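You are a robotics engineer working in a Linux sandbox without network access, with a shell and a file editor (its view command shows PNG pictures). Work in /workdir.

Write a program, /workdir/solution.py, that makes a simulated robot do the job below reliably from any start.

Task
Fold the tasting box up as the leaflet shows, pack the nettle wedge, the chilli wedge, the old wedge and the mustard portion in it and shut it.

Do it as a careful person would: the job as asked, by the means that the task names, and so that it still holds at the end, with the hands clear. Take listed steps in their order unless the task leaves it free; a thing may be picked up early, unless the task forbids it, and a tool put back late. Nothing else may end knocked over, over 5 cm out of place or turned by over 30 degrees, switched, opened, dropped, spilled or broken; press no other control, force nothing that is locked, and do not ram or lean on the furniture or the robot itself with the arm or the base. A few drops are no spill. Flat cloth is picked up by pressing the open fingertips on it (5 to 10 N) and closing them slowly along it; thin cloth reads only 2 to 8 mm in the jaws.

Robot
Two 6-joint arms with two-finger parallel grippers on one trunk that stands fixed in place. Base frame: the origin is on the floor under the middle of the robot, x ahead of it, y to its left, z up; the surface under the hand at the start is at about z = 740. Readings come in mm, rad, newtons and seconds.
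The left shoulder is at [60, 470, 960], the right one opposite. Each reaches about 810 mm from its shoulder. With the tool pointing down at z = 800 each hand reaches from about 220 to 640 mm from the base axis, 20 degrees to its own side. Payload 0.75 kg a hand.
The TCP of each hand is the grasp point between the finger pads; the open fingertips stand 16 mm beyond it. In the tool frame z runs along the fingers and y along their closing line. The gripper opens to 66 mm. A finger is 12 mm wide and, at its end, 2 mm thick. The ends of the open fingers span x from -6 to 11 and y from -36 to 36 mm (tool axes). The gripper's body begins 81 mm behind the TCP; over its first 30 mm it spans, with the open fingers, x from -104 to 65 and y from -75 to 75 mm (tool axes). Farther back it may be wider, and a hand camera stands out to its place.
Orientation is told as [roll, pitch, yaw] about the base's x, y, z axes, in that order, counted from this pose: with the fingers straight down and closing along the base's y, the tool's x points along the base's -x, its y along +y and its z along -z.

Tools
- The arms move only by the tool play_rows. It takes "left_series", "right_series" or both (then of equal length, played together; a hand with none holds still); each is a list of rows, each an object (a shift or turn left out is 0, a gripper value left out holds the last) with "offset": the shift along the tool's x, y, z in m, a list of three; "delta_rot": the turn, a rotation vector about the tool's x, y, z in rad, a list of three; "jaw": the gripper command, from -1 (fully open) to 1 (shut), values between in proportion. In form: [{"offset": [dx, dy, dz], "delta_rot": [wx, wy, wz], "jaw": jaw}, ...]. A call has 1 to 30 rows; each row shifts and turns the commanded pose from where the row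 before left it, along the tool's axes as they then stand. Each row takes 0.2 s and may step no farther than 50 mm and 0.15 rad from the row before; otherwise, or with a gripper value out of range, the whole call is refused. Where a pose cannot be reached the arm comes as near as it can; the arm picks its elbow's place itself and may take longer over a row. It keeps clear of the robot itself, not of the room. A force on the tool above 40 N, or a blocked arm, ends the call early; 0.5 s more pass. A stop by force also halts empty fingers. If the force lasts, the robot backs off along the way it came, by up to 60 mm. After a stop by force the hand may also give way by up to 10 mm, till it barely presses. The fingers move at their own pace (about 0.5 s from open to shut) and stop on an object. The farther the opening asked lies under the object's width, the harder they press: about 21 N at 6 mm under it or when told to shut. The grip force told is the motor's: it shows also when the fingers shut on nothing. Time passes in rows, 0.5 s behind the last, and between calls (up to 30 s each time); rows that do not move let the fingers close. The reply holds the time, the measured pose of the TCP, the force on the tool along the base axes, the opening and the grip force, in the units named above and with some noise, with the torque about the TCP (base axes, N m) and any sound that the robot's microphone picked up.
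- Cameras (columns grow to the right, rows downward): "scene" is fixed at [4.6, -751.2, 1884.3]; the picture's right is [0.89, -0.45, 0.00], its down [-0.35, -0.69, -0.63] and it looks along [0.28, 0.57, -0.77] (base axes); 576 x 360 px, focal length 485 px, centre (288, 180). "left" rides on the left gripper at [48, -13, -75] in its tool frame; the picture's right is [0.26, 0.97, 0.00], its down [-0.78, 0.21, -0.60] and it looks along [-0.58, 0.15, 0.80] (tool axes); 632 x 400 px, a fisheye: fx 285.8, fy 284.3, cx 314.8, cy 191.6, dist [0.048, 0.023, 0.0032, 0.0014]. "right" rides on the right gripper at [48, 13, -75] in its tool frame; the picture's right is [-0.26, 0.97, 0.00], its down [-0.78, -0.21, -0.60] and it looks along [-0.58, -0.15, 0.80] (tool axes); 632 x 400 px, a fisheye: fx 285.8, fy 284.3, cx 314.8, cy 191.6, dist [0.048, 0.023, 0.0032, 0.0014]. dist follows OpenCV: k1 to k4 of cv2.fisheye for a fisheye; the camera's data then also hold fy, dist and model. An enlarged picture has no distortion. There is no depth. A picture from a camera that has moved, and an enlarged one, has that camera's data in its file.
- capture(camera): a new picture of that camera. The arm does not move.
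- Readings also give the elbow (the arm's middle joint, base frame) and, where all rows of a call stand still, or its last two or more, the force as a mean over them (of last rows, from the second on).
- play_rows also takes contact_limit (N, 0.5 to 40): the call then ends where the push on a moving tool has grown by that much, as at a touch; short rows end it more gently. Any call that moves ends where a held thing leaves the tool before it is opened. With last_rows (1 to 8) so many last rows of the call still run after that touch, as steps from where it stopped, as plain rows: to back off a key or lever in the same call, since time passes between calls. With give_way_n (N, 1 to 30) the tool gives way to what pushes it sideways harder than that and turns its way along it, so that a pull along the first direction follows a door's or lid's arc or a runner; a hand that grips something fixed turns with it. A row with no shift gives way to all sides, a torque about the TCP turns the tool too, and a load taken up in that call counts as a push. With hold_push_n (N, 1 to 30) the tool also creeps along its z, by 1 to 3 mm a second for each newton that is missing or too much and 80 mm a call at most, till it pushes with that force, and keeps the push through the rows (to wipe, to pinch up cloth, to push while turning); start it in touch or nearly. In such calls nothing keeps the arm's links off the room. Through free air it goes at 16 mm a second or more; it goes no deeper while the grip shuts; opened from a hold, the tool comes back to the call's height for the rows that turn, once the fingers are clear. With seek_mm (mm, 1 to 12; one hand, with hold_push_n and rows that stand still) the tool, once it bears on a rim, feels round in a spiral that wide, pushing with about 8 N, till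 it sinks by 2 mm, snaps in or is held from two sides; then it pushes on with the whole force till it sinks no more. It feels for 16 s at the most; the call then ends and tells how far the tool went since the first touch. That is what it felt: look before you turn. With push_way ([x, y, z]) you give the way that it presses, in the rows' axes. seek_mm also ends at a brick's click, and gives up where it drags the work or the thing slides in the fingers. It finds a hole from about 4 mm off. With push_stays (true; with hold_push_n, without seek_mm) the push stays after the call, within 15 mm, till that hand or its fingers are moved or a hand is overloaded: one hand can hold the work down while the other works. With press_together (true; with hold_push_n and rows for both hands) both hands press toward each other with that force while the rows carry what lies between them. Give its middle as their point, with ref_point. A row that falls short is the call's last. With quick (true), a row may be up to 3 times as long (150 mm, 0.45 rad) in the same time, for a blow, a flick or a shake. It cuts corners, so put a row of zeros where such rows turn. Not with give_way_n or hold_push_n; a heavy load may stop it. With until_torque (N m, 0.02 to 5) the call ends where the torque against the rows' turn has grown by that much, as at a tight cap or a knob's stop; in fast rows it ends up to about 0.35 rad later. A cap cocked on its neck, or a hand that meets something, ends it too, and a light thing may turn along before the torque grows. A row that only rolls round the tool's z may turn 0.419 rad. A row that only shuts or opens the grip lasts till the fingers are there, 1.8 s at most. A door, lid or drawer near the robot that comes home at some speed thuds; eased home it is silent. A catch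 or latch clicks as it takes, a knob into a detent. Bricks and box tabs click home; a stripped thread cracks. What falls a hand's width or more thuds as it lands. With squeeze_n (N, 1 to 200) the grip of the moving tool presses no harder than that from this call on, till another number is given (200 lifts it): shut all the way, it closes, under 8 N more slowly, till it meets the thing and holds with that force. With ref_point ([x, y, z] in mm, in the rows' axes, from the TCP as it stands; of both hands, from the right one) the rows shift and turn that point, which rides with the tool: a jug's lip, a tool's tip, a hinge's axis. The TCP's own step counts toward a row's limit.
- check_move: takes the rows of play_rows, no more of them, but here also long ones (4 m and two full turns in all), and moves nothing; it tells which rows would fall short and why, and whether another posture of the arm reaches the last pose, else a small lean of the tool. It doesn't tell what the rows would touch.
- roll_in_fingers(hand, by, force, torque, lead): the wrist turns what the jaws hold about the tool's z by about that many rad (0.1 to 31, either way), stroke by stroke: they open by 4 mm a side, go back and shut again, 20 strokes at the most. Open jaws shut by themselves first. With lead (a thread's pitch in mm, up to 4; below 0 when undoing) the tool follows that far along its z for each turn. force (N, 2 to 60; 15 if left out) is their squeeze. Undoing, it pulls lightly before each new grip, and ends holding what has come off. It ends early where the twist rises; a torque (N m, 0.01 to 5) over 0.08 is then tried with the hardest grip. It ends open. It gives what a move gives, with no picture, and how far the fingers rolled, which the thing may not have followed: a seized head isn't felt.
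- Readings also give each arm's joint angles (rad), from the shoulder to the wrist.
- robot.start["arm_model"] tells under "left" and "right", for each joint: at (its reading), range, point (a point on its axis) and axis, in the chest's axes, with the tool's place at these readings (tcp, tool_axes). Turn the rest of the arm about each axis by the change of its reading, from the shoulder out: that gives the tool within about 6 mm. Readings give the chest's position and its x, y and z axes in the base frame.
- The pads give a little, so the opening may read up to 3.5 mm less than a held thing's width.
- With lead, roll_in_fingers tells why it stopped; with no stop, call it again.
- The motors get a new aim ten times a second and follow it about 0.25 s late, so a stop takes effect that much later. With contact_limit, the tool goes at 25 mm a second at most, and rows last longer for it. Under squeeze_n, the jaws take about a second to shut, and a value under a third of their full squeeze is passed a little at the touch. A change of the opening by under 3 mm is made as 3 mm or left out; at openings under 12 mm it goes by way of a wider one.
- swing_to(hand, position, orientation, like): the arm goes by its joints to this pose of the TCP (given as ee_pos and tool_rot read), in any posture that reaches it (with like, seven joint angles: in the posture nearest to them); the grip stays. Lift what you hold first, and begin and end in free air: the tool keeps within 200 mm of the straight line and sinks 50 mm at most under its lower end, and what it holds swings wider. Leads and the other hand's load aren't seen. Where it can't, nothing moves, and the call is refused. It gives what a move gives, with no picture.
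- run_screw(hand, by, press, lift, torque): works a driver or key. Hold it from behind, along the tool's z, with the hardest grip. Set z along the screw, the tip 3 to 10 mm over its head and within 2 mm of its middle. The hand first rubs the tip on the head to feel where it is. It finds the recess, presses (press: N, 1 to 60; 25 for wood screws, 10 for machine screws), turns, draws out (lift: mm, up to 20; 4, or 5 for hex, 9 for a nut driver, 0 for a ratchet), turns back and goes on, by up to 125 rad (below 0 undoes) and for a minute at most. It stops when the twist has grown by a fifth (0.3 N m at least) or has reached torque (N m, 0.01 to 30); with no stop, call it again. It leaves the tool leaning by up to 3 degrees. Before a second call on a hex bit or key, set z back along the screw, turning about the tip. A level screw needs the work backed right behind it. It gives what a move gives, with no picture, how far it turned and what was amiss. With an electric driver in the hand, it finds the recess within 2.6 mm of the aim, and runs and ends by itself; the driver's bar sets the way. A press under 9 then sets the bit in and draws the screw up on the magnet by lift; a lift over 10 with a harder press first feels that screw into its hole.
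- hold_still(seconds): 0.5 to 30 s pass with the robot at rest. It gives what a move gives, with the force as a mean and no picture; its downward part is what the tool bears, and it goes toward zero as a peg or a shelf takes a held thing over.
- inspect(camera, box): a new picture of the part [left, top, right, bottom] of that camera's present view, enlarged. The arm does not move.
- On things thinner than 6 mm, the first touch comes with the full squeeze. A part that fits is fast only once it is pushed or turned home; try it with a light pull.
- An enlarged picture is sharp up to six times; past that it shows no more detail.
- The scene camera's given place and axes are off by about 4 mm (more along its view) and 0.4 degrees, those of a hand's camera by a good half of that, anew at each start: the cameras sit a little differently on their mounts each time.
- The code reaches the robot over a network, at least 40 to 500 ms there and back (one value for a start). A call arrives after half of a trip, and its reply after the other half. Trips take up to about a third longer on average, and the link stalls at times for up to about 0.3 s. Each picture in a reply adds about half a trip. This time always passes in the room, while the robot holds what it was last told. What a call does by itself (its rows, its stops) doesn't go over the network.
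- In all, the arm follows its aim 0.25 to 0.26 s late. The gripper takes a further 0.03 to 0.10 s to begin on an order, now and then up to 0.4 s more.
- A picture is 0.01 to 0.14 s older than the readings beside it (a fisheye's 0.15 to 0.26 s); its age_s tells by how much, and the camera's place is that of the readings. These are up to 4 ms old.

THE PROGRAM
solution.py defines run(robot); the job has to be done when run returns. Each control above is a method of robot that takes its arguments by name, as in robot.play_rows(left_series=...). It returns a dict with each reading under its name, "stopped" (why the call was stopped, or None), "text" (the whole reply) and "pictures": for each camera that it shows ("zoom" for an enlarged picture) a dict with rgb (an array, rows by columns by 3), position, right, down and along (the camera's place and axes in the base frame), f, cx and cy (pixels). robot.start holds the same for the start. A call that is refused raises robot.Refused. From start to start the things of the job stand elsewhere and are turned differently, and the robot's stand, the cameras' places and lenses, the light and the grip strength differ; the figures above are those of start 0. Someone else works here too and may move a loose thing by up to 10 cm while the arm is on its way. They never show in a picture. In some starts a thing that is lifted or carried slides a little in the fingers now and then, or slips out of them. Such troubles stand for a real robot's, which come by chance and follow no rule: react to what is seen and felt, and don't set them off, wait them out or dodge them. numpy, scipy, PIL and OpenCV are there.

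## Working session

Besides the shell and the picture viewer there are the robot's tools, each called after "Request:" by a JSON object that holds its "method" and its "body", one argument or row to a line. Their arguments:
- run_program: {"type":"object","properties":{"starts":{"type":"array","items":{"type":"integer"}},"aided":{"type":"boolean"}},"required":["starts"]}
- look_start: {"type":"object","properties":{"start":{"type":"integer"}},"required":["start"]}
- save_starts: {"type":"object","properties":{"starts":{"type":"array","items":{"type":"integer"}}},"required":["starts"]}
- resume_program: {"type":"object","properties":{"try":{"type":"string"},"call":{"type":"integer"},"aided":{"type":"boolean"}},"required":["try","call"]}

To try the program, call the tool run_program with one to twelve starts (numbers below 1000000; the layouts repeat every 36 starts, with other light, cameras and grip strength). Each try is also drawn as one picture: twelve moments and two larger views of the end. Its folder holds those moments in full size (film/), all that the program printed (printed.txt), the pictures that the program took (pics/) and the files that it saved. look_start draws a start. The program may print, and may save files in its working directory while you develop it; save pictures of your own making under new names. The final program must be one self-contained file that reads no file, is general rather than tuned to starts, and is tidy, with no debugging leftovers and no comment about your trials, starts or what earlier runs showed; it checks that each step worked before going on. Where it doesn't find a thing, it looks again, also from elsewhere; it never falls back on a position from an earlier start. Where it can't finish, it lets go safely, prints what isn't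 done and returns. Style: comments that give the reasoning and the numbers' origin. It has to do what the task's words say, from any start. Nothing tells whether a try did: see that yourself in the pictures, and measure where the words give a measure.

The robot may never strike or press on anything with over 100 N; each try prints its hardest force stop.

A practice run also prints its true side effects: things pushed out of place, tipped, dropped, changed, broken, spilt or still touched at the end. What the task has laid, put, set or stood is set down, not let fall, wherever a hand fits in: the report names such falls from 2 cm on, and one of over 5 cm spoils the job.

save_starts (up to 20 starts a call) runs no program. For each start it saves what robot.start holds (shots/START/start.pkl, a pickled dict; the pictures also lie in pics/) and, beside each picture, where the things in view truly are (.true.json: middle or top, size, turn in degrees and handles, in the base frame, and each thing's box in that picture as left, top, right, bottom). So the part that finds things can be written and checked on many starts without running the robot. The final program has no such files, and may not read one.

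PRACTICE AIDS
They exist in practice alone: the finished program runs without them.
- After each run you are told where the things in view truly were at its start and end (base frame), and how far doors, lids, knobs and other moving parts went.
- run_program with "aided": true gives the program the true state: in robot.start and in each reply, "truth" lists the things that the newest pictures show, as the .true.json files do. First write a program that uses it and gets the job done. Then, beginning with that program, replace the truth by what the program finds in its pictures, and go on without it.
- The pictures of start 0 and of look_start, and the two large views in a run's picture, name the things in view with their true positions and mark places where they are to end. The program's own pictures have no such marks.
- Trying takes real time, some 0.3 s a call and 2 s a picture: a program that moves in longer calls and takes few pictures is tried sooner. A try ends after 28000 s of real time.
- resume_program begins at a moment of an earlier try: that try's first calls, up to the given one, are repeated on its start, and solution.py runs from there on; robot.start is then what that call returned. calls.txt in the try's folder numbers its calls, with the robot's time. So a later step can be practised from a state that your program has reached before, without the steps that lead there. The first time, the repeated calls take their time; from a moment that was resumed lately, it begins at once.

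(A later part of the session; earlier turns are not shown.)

```bash
cd /workdir; cat dev/src/10_base.py dev/src/20_arm.py dev/src/30_vision.py dev/src/35_box.py
```

```text
"""Fold the tasting box, pack it and shut it."""
import re

import cv2
import numpy as np
from scipy.ndimage import map_coordinates
from scipy.spatial.transform import Rotation

TABLE = 740.0            # height of the table top (mm), from the task sheet
UP = np.array([0.0, 0.0, 1.0])
rad, deg = np.radians, np.degrees


class Trouble(Exception):
    """A step did not work, and trying again would not help."""


# ---------------------------------------------------------------------------------------------
# Poses are 4 x 4 matrices in mm.
# ---------------------------------------------------------------------------------------------

def vec(*a):
    return np.array(a, float)


def unit(v):
    v = np.asarray(v, float)
    return v / (np.linalg.norm(v, axis=-1, keepdims=True) + 1e-12)


def turn(w):
    """Rotation matrix of a rotation vector."""
    return cv2.Rodrigues(np.array(w, float))[0]


def turn_of(R):
    return Rotation.from_matrix(R).as_rotvec()


def pose(p=(0, 0, 0), R=None):
    T = np.eye(4)
    T[:3, 3] = p
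    if R is not None:
        T[:3, :3] = R
    return T


def inverse(T):
    return pose(-T[:3, :3].T @ T[:3, 3], T[:3, :3].T)


def apply(T, X):
    return np.asarray(X, float) @ T[:3, :3].T + T[:3, 3]


def about(point, w):
    """The turn by the rotation vector w about a point."""
    R = turn(w)
    return pose(point - R @ point, R)


def small(x, point=np.zeros(3)):
    """A correction of x[:3] mm and x[3:] degrees about a point."""
    return pose(x[:3]) @ about(point, rad(x[3:]))


def flat(x, y, yaw):
    """The frame of something that lies on the table."""
    return pose((x, y, TABLE), turn(UP * yaw))


def between(A, B, s):
    return pose(A[:3, 3] + s * (B[:3, 3] - A[:3, 3]),
                A[:3, :3] @ turn(s * turn_of(A[:3, :3].T @ B[:3, :3])))


def gap(A, B):
    """Distance (mm) and angle (rad) between two poses."""
    return (np.linalg.norm(A[:3, 3] - B[:3, 3]),
            np.linalg.norm(turn_of(A[:3, :3].T @ B[:3, :3])))


# ---------------------------------------------------------------------------------------------
# The arms
# ---------------------------------------------------------------------------------------------

HANDS = ("left", "right")
TOOL_DOWN = np.diag([-1.0, 1.0, -1.0])      # the tool's axes at roll = pitch = yaw = 0
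UPPER_ARM = vec(59.5, 0, 300)               # link lengths, from robot.start["arm_model"]
FOREARM, WRIST_TO_TCP = 300.0, 199.8
Q_MIN = vec(-3.054, -1.815, 0.035, -3.054, -1.833, -3.054)
Q_MAX = vec(3.054, 1.222, 3.107, 3.054, 2.199, 3.054)
TIP = vec(2.5, 0, 16)                       # middle of the shut fingertips, in the tool frame
# Each joint sags under the weight that it bears, and stops short of its command by its friction,
# which grows with that weight. The numbers are fitted to the joints' readings in free air; with
# them in the command, the tool's error falls from 8 mm to 1 mm.
WEIGHTS = vec(2.26 / 300, 4.66 / 300, 1.0)            # of elbow, wrist (per mm) and hand
SAG = rad([0, 0.13, 0.13, 0.45, 0.33, 0])             # per unit of their moment
FRICTION, FRICTION_BY_SAG = rad([0.26, 0.16, 0.17, 0.07, 0.05, 0.31]), 0.47
STIFFNESS = 1000 * vec(90, 265, 240, 55, 100, 30)     # N mm per rad, from pressing on a table


def about_y(a):
    c, s = np.cos(a), np.sin(a)
    return np.array([[c, 0, s], [0, 1, 0], [-s, 0, c]])


def about_z(a):
    c, s = np.cos(a), np.sin(a)
    return np.array([[c, -s, 0], [s, c, 0], [0, 0, 1]])


class Arm:
    """Kinematics and state of one arm.

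    `nominal` poses are those that the robot reads and is commanded in. True poses follow from
    them by `error`: six joint offsets, the pose of the arm's foot and that of its camera.
    """

    def __init__(self, name, start):
        self.name = name
        self.side = 1 if name == "left" else -1
        self.shoulder = vec(60, 470 * self.side, 960)
        self.signs = vec(-self.side, 1, 1, -self.side, 1, -self.side)
        self.error = np.zeros(18)
        self.read(start)
        self.mount = inverse(self.nominal(self.q)) @ camera_pose(start["pictures"][name])
        self.bias = np.zeros(6)             # what the command has to make up for besides sag
        self.jaw = 66.0
        self.restart(self.nominal(self.q), self.q)

    def restart(self, command, aim):
        self.command = command              # the pose that the robot adds the next row to
        self.aim = aim                      # where the joints are meant to be
        self.push = np.zeros(3)             # the force that the fingertips are meant to push with
        self.strain = np.zeros(6)           # how far the command lies beyond the aim for that
        self.way = np.zeros(6)              # the way each joint last went, -1 to 1

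    def read(self, reply):
        name = self.name
        R = Rotation.from_euler("xyz", reply[name + "_tool_rot"]).as_matrix() @ TOOL_DOWN
        joints = np.array(reply[name + "_joint angles"])[[0, 1, 3, 4, 5, 6]] * self.signs
        # The pose is read more finely than the joints, but fixes them badly near a singularity.
        q = self.joints_for(pose(reply[name + "_ee_pos"], R), joints)
        self.q = q if q is not None and np.abs(q - joints).max() < 0.005 else joints
        self.width = reply[name + "_gripper_width"]
        self.force = np.array(reply[name + "_wrist_force"])

    def links(self, q):
        """Elbow, wrist and the tool's axes."""
        A = about_z(q[0]) @ about_y(q[1])
        B = A @ about_y(q[2])
        elbow = self.shoulder + A @ UPPER_ARM
        return elbow, elbow + B[:, 2] * FOREARM, B @ about_z(q[3]) @ about_y(q[4]) @ about_z(q[5])

    def nominal(self, q):
        _, wrist, R = self.links(q)
        return pose(wrist + R[:, 2] * WRIST_TO_TCP, R)

    def joints_for(self, T, near):
        """Elbow-up joints for a nominal pose, the wrist as near as can be to `near`."""
        w = T[:3, 3] - WRIST_TO_TCP * T[:3, 2] - self.shoulder
        upper, crook = np.linalg.norm(UPPER_ARM), np.arctan2(UPPER_ARM[0], UPPER_ARM[2])
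        c = (w @ w - upper ** 2 - FOREARM ** 2) / (2 * upper * FOREARM)
        if abs(c) > 1:
            return None
        bend = np.arccos(c)
        q1 = np.arctan2(w[1], w[0])
        q2 = (np.arctan2(np.hypot(w[0], w[1]), w[2]) - crook
              - np.arctan2(FOREARM * np.sin(bend), upper + FOREARM * c))
        q3 = bend + crook
        M = (about_z(q1) @ about_y(q2 + q3)).T @ T[:3, :3]
        both = [vec(q1, q2, q3, np.arctan2(s * M[1, 2], s * M[0, 2]),
                    s * np.arccos(np.clip(M[2, 2], -1, 1)), np.arctan2(s * M[2, 1], -s * M[2, 0]))
                for s in (1, -1)]
        return both[0] if near is None else min(both, key=lambda q: np.abs(q - near).sum())

    def tool(self, q=None, error=None):
        """The tool's true pose."""
        e = self.error if error is None else error
        return small(e[6:12], self.shoulder) @ self.nominal((self.q if q is None else q) + rad(e[:6]))

    def camera(self, q, error=None):
        e = self.error if error is None else error
        return self.tool(q, e) @ self.mount @ small(e[12:])

    def tip(self):
        return apply(self.tool(), TIP)

    def solve(self, T, near=None):
        """The joints, as they are read, that put the tool truly at T; None if there are none."""
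        offsets = rad(self.error[:6])
        q = self.joints_for(inverse(small(self.error[6:12], self.shoulder)) @ T,
                            None if near is None else near + offsets)
        if q is None:
            return None
        q = q - offsets
        # With the elbow straighter than 0.2 rad, the allowance for friction would be out of reach.
        fits = (q > Q_MIN + 0.03).all() and (q < Q_MAX - 0.03).all() and q[2] > 0.4
        return q if fits else None

    def loads(self, q, push):
        """How far the joints give under the arm's weight, and under a push of the fingertips."""
        def energies(q):
            elbow, wrist, R = self.links(q)
            tip = wrist + R @ (TIP + UP * WRIST_TO_TCP)
            return vec(WEIGHTS @ (elbow[2], wrist[2], R[2, 2]), tip @ push)

        slopes = (np.array([energies(q + d) for d in np.eye(6) * 1e-4]) - energies(q)) / 1e-4
        return slopes[:, 0] * SAG, slopes[:, 1] / STIFFNESS

    def row(self, q, jaw=None, push=None):
        """The row that takes the joints to q, and pushes there. It moves the book-keeping on."""
        self.push = np.zeros(3) if push is None else push
        sag, strain = self.loads(q, self.push)
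        self.way = np.clip(self.way + (q + strain - self.aim - self.strain) / rad(0.08), -1, 1)
        self.aim, self.strain = q, strain
        friction = FRICTION + FRICTION_BY_SAG * np.abs(sag + strain)
        command = self.nominal(q + sag + strain + friction * self.way + self.bias)
        step = inverse(self.command) @ command
        self.command = command
        row = {"offset": (step[:3, 3] / 1000).tolist(), "delta_rot": turn_of(step[:3, :3]).tolist()}
        if jaw is not None and jaw != self.jaw:
            self.jaw = jaw
            row["jaw"] = float(np.clip(1 - jaw / 33, -1, 1))
        return row


# ---------------------------------------------------------------------------------------------
# Pictures
# ---------------------------------------------------------------------------------------------

def camera_pose(picture):
    R = np.stack([picture["right"], picture["down"], picture["along"]], 1)
    return pose(picture["position"], Rotation.from_matrix(R).as_matrix())


class View:
    """A picture, the true pose T of its camera, and the colour measures taken from it."""

    def __init__(self, picture, T):
        self.lens = {k: picture[k] for k in ("f", "fy", "cx", "cy", "dist") if k in picture}
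        self.T = T
        self.rgb = cv2.GaussianBlur(picture["rgb"].astype(np.float32), (0, 0), 0.7)
        self.light = self.rgb.sum(2)
        # Red against green: brown card reads about +0.06, the green table -0.12, greys near 0.
        self.red = (self.rgb[..., 0] - self.rgb[..., 1]) / (self.light + 30)

    def project(self, X, T=None):
        T = self.T if T is None else T
        Y = (X - T[:3, 3]) @ T[:3, :3]
        lens = self.lens
        if lens.get("dist") is not None:
            r = np.hypot(Y[..., 0], Y[..., 1]) + 1e-9
            t = np.arctan2(r, Y[..., 2])
            s = t * np.polyval(np.r_[lens["dist"][::-1], 1], t * t) / r
        else:
            s = 1 / np.maximum(Y[..., 2], 1.0)
        return np.stack([lens["f"] * Y[..., 0] * s + lens["cx"],
                         lens.get("fy", lens["f"]) * Y[..., 1] * s + lens["cy"]], -1)

    def sample(self, image, px):
        """The image's values at pixels; nan outside it."""
        return map_coordinates(image, [px[..., 1] - 0.5, px[..., 0] - 0.5], order=1, cval=np.nan)


# ---------------------------------------------------------------------------------------------
# The box as a set of hinged panels
# ---------------------------------------------------------------------------------------------
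# The box frame has its origin on the table under the middle of the box's floor. Its u axis
# points away from the robot and v to the robot's left, where the front wall is. The sizes are
# measured in pictures of the flat blank.

CARD = 2.8               # thickness of the card (mm); it hinges about its middle
U, V = vec(1, 0, 0), vec(0, 1, 0)


def crease(origin, out):
    """The frame of a crease: x points out along its flat panel, y along the crease, z up."""
    return pose(origin, np.stack([out, np.cross(UP, out), UP], 1))


class Panel:
    def __init__(self, parent, at, out, corners):
        self.parent = parent
        self.crease = crease((*at, 0), out)
        self.corners = np.c_[corners, np.zeros(len(corners))]
        self.length = ((self.corners - self.crease[:3, 3]) @ out).max()


def strip(*half):
    """An outline that is the same on both sides of the v axis."""
    return list(half) + [(-u, v) for u, v in half[::-1]]


PANELS = {
    "floor": Panel(None, (0, 0), V, strip((91.5, -96.5), (91.5, 96.5))),
    "front": Panel("floor", (0, 96.5), V, strip((91.5, 96.5), (91.5, 149.6))),
    "top": Panel("front", (0, 149.6), V, strip((89, 149.6), (89, 156.4))),
    "inner": Panel("top", (0, 156.4), V, strip((89, 156.4), (86.5, 209.4))),
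    "back": Panel("floor", (0, -96.5), -V, strip((91.5, -149.5), (91.5, -96.5))),
    "lid": Panel("back", (0, -149.5), -V, strip((87, -332.7), (87, -149.5))),
    "flap": Panel("lid", (0, -332.7), -V, strip((70.5, -377.3), (82.5, -332.7))),
}
for where, s in (("near", -1), ("far", 1)):
    PANELS[where + " side"] = Panel("floor", (91.5 * s, 0), U * s, np.multiply(
        [(91.5, -93.2), (145, -93.2), (145, 93.2), (91.5, 93.2)], (s, 1)))
    for end, t in (("front", 1), ("back", -1)):
        PANELS[f"{where} {end} ear"] = Panel(where + " side", (118 * s, 93.2 * t), V * t, np.multiply(
            [(94, 93.2), (143.2, 93.2), (143.2, 133.5), (133, 153.5), (94, 153.5)], (s, t)))
    PANELS[where + " wing"] = Panel("lid", (87 * s, -240), U * s, np.multiply(
        [(87, -326), (132.4, -307.6), (132.4, -203), (122, -184), (112, -170), (100, -158),
         (87, -154.3)], (s, 1)))


def folded(angles):
    """For each panel, the move from its place in the flat blank to where the angles put it."""
    moves = {None: np.eye(4)}
    for name, panel in PANELS.items():
        hinge = panel.crease[:3, 3] + UP * CARD / 2
        moves[name] = moves[panel.parent] @ about(hinge, -panel.crease[:3, 1] * rad(angles.get(name, 0)))
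    return moves
```

```bash
cd /workdir; cat dev/src/40_blank.py dev/src/50_robot.py
```

```text
# ---------------------------------------------------------------------------------------------
# The flat blank: finding it, and calibrating the arms and cameras on it
# ---------------------------------------------------------------------------------------------

# Half of the outline (u, v), measured in pictures and scaled by the floor's 183 x 193 mm.
HALF_OUTLINE = [
    (34, 209.4), (35, 212.4), (66, 212.4), (67, 209.4), (86.5, 209.4), (89, 156.4), (89, 149.6),
    (91.5, 149.6), (91.5, 96.5), (94, 96.5), (94, 154), (133, 154), (143.2, 134), (143.2, 93.2),
    (145, 93.2), (145, -93.2), (143.2, -93.2), (143.2, -133), (133, -153), (94, -153),
    (94, -96.5), (91.5, -96.5), (91.5, -149.5), (87, -149.5), (87, -154.3), (100, -158),
    (112, -170), (122, -184), (132.4, -203), (132.4, -307.6), (87, -326), (87, -332.7),
    (82.5, -332.7), (70.5, -377.3)]
OUTLINE = np.vstack([HALF_OUTLINE, (np.array(HALF_OUTLINE) * [-1, 1])[::-1]])


def outline_points(step=4.0):
    """Points along the blank's outline and the outward normals there, without the narrow cuts."""
    points, normals = [], []
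    for a, b in zip(OUTLINE, np.roll(OUTLINE, -1, 0)):
        length, along = np.linalg.norm(b - a), unit(b - a)
        if length < 9 or (a[0] == b[0] and 90 < abs(a[0]) < 95):
            continue
        for s in np.arange(3, length - 2.9, step):
            points.append([*(a + along * s), 0])
            normals.append([-along[1], along[0], 0])
    return np.array(points), np.array(normals)


RIM, RIM_OUT = outline_points()


def find_edges(view, X, along, out, reach):
    """Look for the border from card to table across each of the edge points X.

    Gives the pixels found, the normals searched along, and which searches found a border.
    """
    px = view.project(X)
    tangent = view.project(X + along) - px
    normal = unit(np.stack([-tangent[:, 1], tangent[:, 0]], 1))
    normal *= np.sign((normal * (view.project(X + out) - px)).sum(1))[:, None]
    steps = np.arange(-reach - 3, reach + 3.01, 0.5)
    red = view.sample(view.red, px[:, None] + normal[:, None] * steps[None, :, None])
    drop = np.nan_to_num(red[:, 5:-7] - red[:, 7:-5])
    score = drop * ((red[:, :-12] > 0.025) & (red[:, 12:] < -0.045))
    rows, best = np.arange(len(px)), score.argmax(1)
    found = (score[rows, best] > 0.01) & (best > 0) & (best < score.shape[1] - 1)
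    best = np.clip(best, 1, score.shape[1] - 2)
    a, b, c = (drop[rows, best + k] for k in (-1, 0, 1))
    shift = steps[best + 6] + 0.5 * np.clip(0.5 * (a - c) / (a - 2 * b + c - 1e-9), -1, 1)
    return px + normal * shift[:, None], normal, found


def match_outline(view, blank, reach):
    """Outline points (box frame) that the view shows, with their pixels and normals."""
    X = RIM.copy()
    # Seen from outside, the card's lower edge borders on the table; from inside, its upper edge.
    X[:, 2] = np.where(((apply(inverse(blank), view.T[:3, 3]) - X) * RIM_OUT).sum(1) > 0, 0, CARD)
    out = RIM_OUT @ blank[:3, :3].T
    px, normal, found = find_edges(view, apply(blank, X), np.cross(UP, out), out, reach)
    return X[found], px[found], normal[found]


def robust_fit(residuals, x, prior, spread, scale, rounds=4):
    """Gauss-Newton with Cauchy weights of the given scale, and a prior on every parameter."""
    x = np.array(x, float)
    for _ in range(rounds):
        r = residuals(x)
        J = np.stack([(residuals(x + d) - r) / 1e-3 for d in np.eye(len(x)) * 1e-3], 1)
        w = 1 / (1 + (r / scale) ** 2) / scale ** 2
        H = J.T @ (J * w[:, None]) + np.diag(1 / spread ** 2)
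        x -= np.linalg.solve(H, J.T @ (w * r) + (x - prior) / spread ** 2)
    return x, np.linalg.inv(H)


def table_map(view, image, height=0.0, cell=4.0):
    """An image laid onto the table's plane: the cells' x and y, and the values."""
    x, y = np.meshgrid(np.arange(100, 900, cell), np.arange(-760, 760, cell), indexing="ij")
    X = np.stack([x, y, np.full_like(x, TABLE + height)], -1)
    return x, y, view.sample(image, view.project(X))


def search_blank(views):
    """Rough place (x, y, yaw) of the flat blank: card inside its outline and table around it."""
    evidence = 0
    for view in views:
        x, y, red = table_map(view, view.red)
        light = table_map(view, view.light)[2]
        evidence = evidence + ((red > 0.03) & (light > 150)) * 1.0 - (red < -0.045)
    best = (-np.inf, None)
    for yaw in rad(np.arange(-60, 61, 2)):
        corners = (OUTLINE @ about_z(yaw)[:2, :2].T / 4 + 110)[:, ::-1]
        shape = cv2.fillPoly(np.zeros((221, 221), np.uint8), [np.round(corners).astype(np.int32)], 1)
        kernel = 2.0 * shape - cv2.dilate(shape, np.ones((13, 13), np.uint8))
        score = cv2.filter2D(evidence.astype(np.float32), -1, kernel.astype(np.float32),
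                             borderType=cv2.BORDER_CONSTANT) / shape.sum() / len(views)
        at = np.unravel_index(score.argmax(), score.shape)
        if score[at] > best[0]:
            best = (score[at], vec(x[at], y[at], yaw))
    return best


def fit_blank(views, place, reaches=(24, 12, 6, 3, 3)):
    """Refine the blank's place in calibrated views. Also gives how many outline points fit."""
    start = place * [1, 1, 100]
    x = start
    for reach in reaches:
        seen = [(v, *match_outline(v, flat(x[0], x[1], x[2] / 100), reach)) for v in views]

        def residuals(x):
            blank = flat(x[0], x[1], x[2] / 100)
            return np.concatenate([((v.project(apply(blank, X)) - px) * n).sum(1)
                                   for v, X, px, n in seen])

        x, _ = robust_fit(residuals, x, start, vec(30, 30, 10), max(0.5, reach / 6))
    return x / [1, 1, 100], int((np.abs(residuals(x)) < 1).sum())


def lock_on(view, blank):
    """Match the outline in a view whose camera may be 20 mm and 6 degrees off its given pose."""
    given, centre = view.T, apply(view.T, (0, 0, 90))     # the errors turn about the fingertips
    x = np.zeros(6)
    for reach in (45, 30, 16, 8, 4, 3):
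        view.T = small(x, centre) @ given
        X, px, normal = match_outline(view, blank, reach)
        if len(X) < 30:
            view.T = given
            return None

        def residuals(x):
            return ((view.project(apply(blank, X), small(x, centre) @ given) - px) * normal).sum(1)

        x, _ = robust_fit(residuals, x, np.zeros(6), vec(4, 4, 4, 1.5, 1.5, 1.5), max(0.5, reach / 6))
    view.T = given
    return (X, px, normal) if np.median(np.abs(residuals(x))) < 0.5 else None


# Spreads of the errors, from the task sheet: joint offsets (degrees), then the arm's foot, the
# hand camera and the scene camera (mm and degrees).
ARM_SPREAD = vec(1, 1, 1, 3, 3, 3, 6, 6, 6, 0.5, 0.5, 0.5, 2.5, 2.5, 5, 0.3, 0.3, 0.3)
SCENE_SPREAD = vec(4, 4, 8, 0.4, 0.4, 0.4)


def adjust(arms, shots, scene, place):
    """Fit all errors and the blank's place to matched outlines.

    `shots` are (hand or None for the scene camera, joints, view, matches). Gives the median
    misfit of each shot in pixels, the scene camera's pose and the blank's place.
    """
    def unpack(x):
        errors = {"left": x[:18], "right": x[18:36]}
        cameras = [arms[h].camera(q, errors[h]) if h else scene @ small(x[36:42])
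                   for h, q, _, _ in shots]
        return errors, cameras, flat(x[42], x[43], rad(x[44]))

    def misfits(x):
        _, cameras, blank = unpack(x)
        return [((view.project(apply(blank, X), T) - px) * n).sum(1)
                for T, (_, _, view, (X, px, n)) in zip(cameras, shots)]

    prior = np.r_[np.zeros(42), place[:2], deg(place[2])]
    # Neighbouring outline points share their errors, so the priors get the weight of ten.
    spread = np.r_[ARM_SPREAD, ARM_SPREAD, SCENE_SPREAD, 50, 50, 10] / 3
    x = prior.copy()
    for scale in (20, 5, 1.5, 0.6, 0.5):
        x, _ = robust_fit(lambda x: np.concatenate(misfits(x)), x, prior, spread, scale, rounds=2)
    for hand, error in unpack(x)[0].items():
        arms[hand].error = error
    return ([np.median(np.abs(r)) for r in misfits(x)], scene @ small(x[36:42]),
            vec(x[42], x[43], rad(x[44])))


# ---------------------------------------------------------------------------------------------
# Moving and looking
# ---------------------------------------------------------------------------------------------

def grip_axes(pointing, closing):
    """The tool's axes with the fingers pointing one way and closing along (nearly) another."""
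    z = unit(pointing)
    y = unit(closing - z * (np.asarray(closing) @ z))
    return np.stack([np.cross(y, z), y, z], 1)


def hand_axes(lean=(0, 0), roll=0.0):
    """The tool's axes, with its body leaning toward x and y by so many degrees. At a roll of 0
    the jaws close along y and the bulky camera mount sticks out toward x; at 90, toward y."""
    return turn(rad([-lean[1], lean[0], 0])) @ about_z(rad(roll)) @ TOOL_DOWN


def tip_at(point, R, tip=TIP):
    """The tool's pose that puts a point of the fingers at a point."""
    return pose(np.asarray(point, float) - R @ tip, R)


class Rig:
    """The robot, with its errors taken out."""

    def __init__(self, robot):
        self.robot = robot
        self.arms = {hand: Arm(hand, robot.start) for hand in HANDS}
        self.scene_picture = robot.start["pictures"]["scene"]
        self.scene = camera_pose(self.scene_picture)

    def note(self, reply):
        for arm in self.arms.values():
            arm.read(reply)
        return reply

    def swing(self, hand, T):
        """Go to T through free air. Afterwards the robot's own command is known exactly."""
        arm = self.arms[hand]
        q = arm.solve(T)
        goal = arm.nominal(q + arm.loads(q, np.zeros(3))[0] + arm.bias)
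        angles = Rotation.from_matrix(goal[:3, :3] @ TOOL_DOWN).as_euler("xyz")
        like = np.insert(q * arm.signs, 2, 0.0)
        self.note(self.robot.swing_to(hand=hand, position=goal[:3, 3].tolist(),
                                      orientation=angles.tolist(), like=like.tolist()))
        arm.restart(goal, q)

    def play(self, tracks, carrying=False, **options):
        """Play one track of (joints, jaw, push) for each hand named; a shorter one waits at its end."""
        first, count = 0, max(len(track) for track in tracks.values())
        while first < count:
            rows = range(first, min(first + 30, count))
            series = {hand + "_series": [self.arms[hand].row(*track[min(i, len(track) - 1)]) for i in rows]
                      for hand, track in tracks.items()}
            reply = self.note(self.robot.play_rows(**series, **options))
            why = reply["stopped"] or "".join(str(reply[key]) for key in reply if "out of reach" in key)
            first = rows.stop
            if why:
                # After a stop both commands are the measured poses: a hand that held something
                # down has to press again.
                tracks = {**{hand: [(arm.aim, None, arm.push)] for hand, arm in self.arms.items()}, **tracks}
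                for arm in self.arms.values():
                    arm.restart(arm.nominal(arm.q), arm.q)
                    arm.jaw = None
                # Card that gives way between the jaws is taken for a thing that has dropped out.
                if carrying or "left the tool" not in why:
                    raise Trouble("a move was stopped: " + why)
                first = rows.start + int(re.search(r"row (\d+)", why).group(1)) - 1
        return reply

    def track(self, hand, goals, step=30.0, jaw=None):
        """Joints along straight lines through the goals, `step` mm of the fingertips to a row.

        A goal is a pose, or a pose with the jaws' opening and the force to push with there.
        """
        arm = self.arms[hand]
        q, shift = arm.aim, pose(TIP)
        last, pushed, track = arm.tool(q) @ shift, arm.push, []
        for goal in goals:
            goal, opening, push = goal if isinstance(goal, tuple) else (goal, jaw, np.zeros(3))
            goal = goal @ shift
            distance, angle = gap(last, goal)
            count = int(np.ceil(max(distance / step, angle / 0.11, np.linalg.norm(push - pushed) / 4, 1)))
            for s in np.arange(1, count + 1) / count:
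                before, q = q, arm.solve(between(last, goal, s) @ inverse(shift), q)
                if q is None:
                    raise Trouble(f"the {hand} hand cannot reach {np.round(goal[:3, 3])}")
                # With the wrist nearly straight, a short step can be a long way for its joints.
                parts = int(np.abs(q - before).max() / 0.2) + 1
                track += [(before + (q - before) * (i + 1) / parts, opening, pushed + s * (push - pushed))
                          for i in range(parts)]
            last, pushed = goal, push
        return track

    def joint_track(self, hand, poses, jaw=None):
        """Joints moving evenly through the poses: for free air, where it never meets a limit."""
        arm = self.arms[hand]
        last, track = arm.aim, []
        for goal in poses:
            q = arm.solve(goal)
            if q is None:
                raise Trouble(f"the {hand} hand cannot reach {np.round(goal[:3, 3])}")
            way = [arm.nominal(last + (q - last) * s) for s in np.linspace(0, 1, 13)]
            distance, angle = 12 * np.max([gap(a, b) for a, b in zip(way, way[1:])], 0)
            count = max(1, int(np.ceil(max(distance / 35, angle / 0.11, np.abs(q - last).max() / 0.15))))
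            track += [(last + (q - last) * (i + 1) / count, jaw) for i in range(count)]
            last = q
        return track

    def travel(self, hand, *poses, jaw=None):
        return self.play({hand: self.joint_track(hand, poses, jaw)})

    def go(self, hand, *poses, step=30.0, jaw=None, **options):
        return self.play({hand: self.track(hand, poses, step, jaw)}, **options)

    def go_both(self, left, right, step=30.0):
        return self.play({"left": self.track("left", left, step), "right": self.track("right", right, step)})

    def settle(self, hand, within=1.0, tries=4):
        """In free air, close in on the pose last aimed at, and learn the sag from what is left."""
        arm = self.arms[hand]
        for _ in range(tries):
            if np.linalg.norm(arm.tip() - apply(arm.tool(arm.aim), TIP)) < within:
                break
            miss = arm.aim - arm.q
            # A joint that has to go on the way it came only needs a little more command; one that
            # has to go back has to cross its whole band of friction.
            arm.way = np.where(np.abs(miss) > rad(0.1), np.sign(miss), arm.way)
            arm.bias = np.clip(arm.bias + 0.5 * miss, -rad(1), rad(1))
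            self.play({hand: [(arm.aim, None)] * 2})

    def look(self, hand):
        """A view from a hand's camera, once the arm is at rest."""
        self.note(self.robot.hold_still(seconds=0.5))
        arm = self.arms[hand]
        return View(self.robot.capture(camera=hand)["pictures"][hand], arm.camera(arm.q))

    def overview(self, points=None):
        """A view from the scene camera, enlarged to the points if there are any."""
        if points is None:
            return View(self.robot.capture(camera="scene")["pictures"]["scene"], self.scene)
        px = View(self.scene_picture, self.scene).project(np.asarray(points))
        size = self.scene_picture["rgb"].shape[1::-1]
        low = np.clip(px.min(0) - 6, 0, np.subtract(size, 40))
        high = np.clip(px.max(0) + 6, low + 40, size)
        reply = self.robot.inspect(camera="scene", box=[int(v) for v in (*low, *high)])
        return View(reply["pictures"]["zoom"], self.scene)

    def rest_pose(self, hand):
        """High up on the hand's own side, out of the scene camera's way."""
        return tip_at((330, 400 * self.arms[hand].side, 960), TOOL_DOWN)

    def calibration_poses(self, hand, blank):
        """Poses over the blank that move every joint and keep much of the outline in view."""
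        arm = self.arms[hand]
        middle = apply(blank, (0, 40 if hand == "left" else -190, 0))
        poses = []
        # Tips' shift out from the robot and toward the hand's side, height, tilt toward the
        # other side, tilt away from the robot, and roll of the hand (degrees).
        for out, aside, height, across, away, roll in (
                (-70, 30, 190, 0, -15, 0), (-20, 60, 150, 35, -15, 30), (-60, 40, 110, 45, 0, 80),
                (10, 20, 130, 35, 10, 110), (-30, 20, 170, 10, 10, 60), (-90, -60, 120, 20, -20, 20),
                (-60, -40, 90, 35, -10, -35), (-20, -20, 140, 30, 10, -90), (-90, 50, 100, 5, -25, -30)):
            point = middle + (out, aside * arm.side, height)
            point[0] = np.clip(point[0], 310, 470)
            R = turn(rad([-across * arm.side, -away, 0])) @ about_z(rad(roll) * arm.side) @ TOOL_DOWN
            for _ in range(12):
                q = arm.solve(tip_at(point, R))
                if q is not None and q[2] > 0.6:
                    poses.append(tip_at(point, R))
                    break
                point += 15 * unit((arm.shoulder - point) * (1, 1, 0))
        return poses

    def blank_views(self, blank):
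        """Two enlarged scene views, one of each half of the blank."""
        corners = np.c_[OUTLINE, np.zeros(len(OUTLINE))]
        return [self.overview(apply(blank, part * (1.15, 1.1, 1)))
                for part in (corners[corners[:, 1] > -160], corners[corners[:, 1] < -90])]

    def find_blank(self):
        """The flat blank's place, from the scene camera."""
        score, place = search_blank([self.overview()])
        if score < 0.35:
            raise Trouble("the flat blank is not to be seen")
        return fit_blank(self.blank_views(flat(*place)), place)[0]

    def calibrate(self):
        """Learn the arms' and cameras' errors from views of the flat blank; gives its place."""
        for hand in HANDS:
            self.swing(hand, self.rest_pose(hand))
        for _ in range(3):
            place = self.find_blank()
            blank = flat(*place)
            shots = [(None, None, view, lock_on(view, blank)) for view in self.blank_views(blank)]
            for hand, arm in self.arms.items():
                for T in self.calibration_poses(hand, blank):
                    self.travel(hand, T)
                    view = self.look(hand)
                    shots.append((hand, arm.q, view, lock_on(view, blank)))
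                self.travel(hand, self.rest_pose(hand))
            # The views only belong together if nobody has moved the blank meanwhile.
            if np.abs((self.find_blank() - place) * (1, 1, 300)).max() > 1.5:
                continue
            shots = [shot for shot in shots if shot[3] is not None]
            given = camera_pose(self.scene_picture)
            misfit, self.scene, place = adjust(self.arms, shots, given, place)
            shots = [shot for shot, m in zip(shots, misfit) if m < 0.8]
            if all(sum(shot[0] == hand for shot in shots) >= 5 for hand in HANDS):
                misfit, self.scene, place = adjust(self.arms, shots, given, place)
                print('cal', len(shots), np.round(misfit, 2), [np.round(a.error, 1) for a in self.arms.values()])
                return place
        raise Trouble("the arms could not be calibrated on the blank")
```

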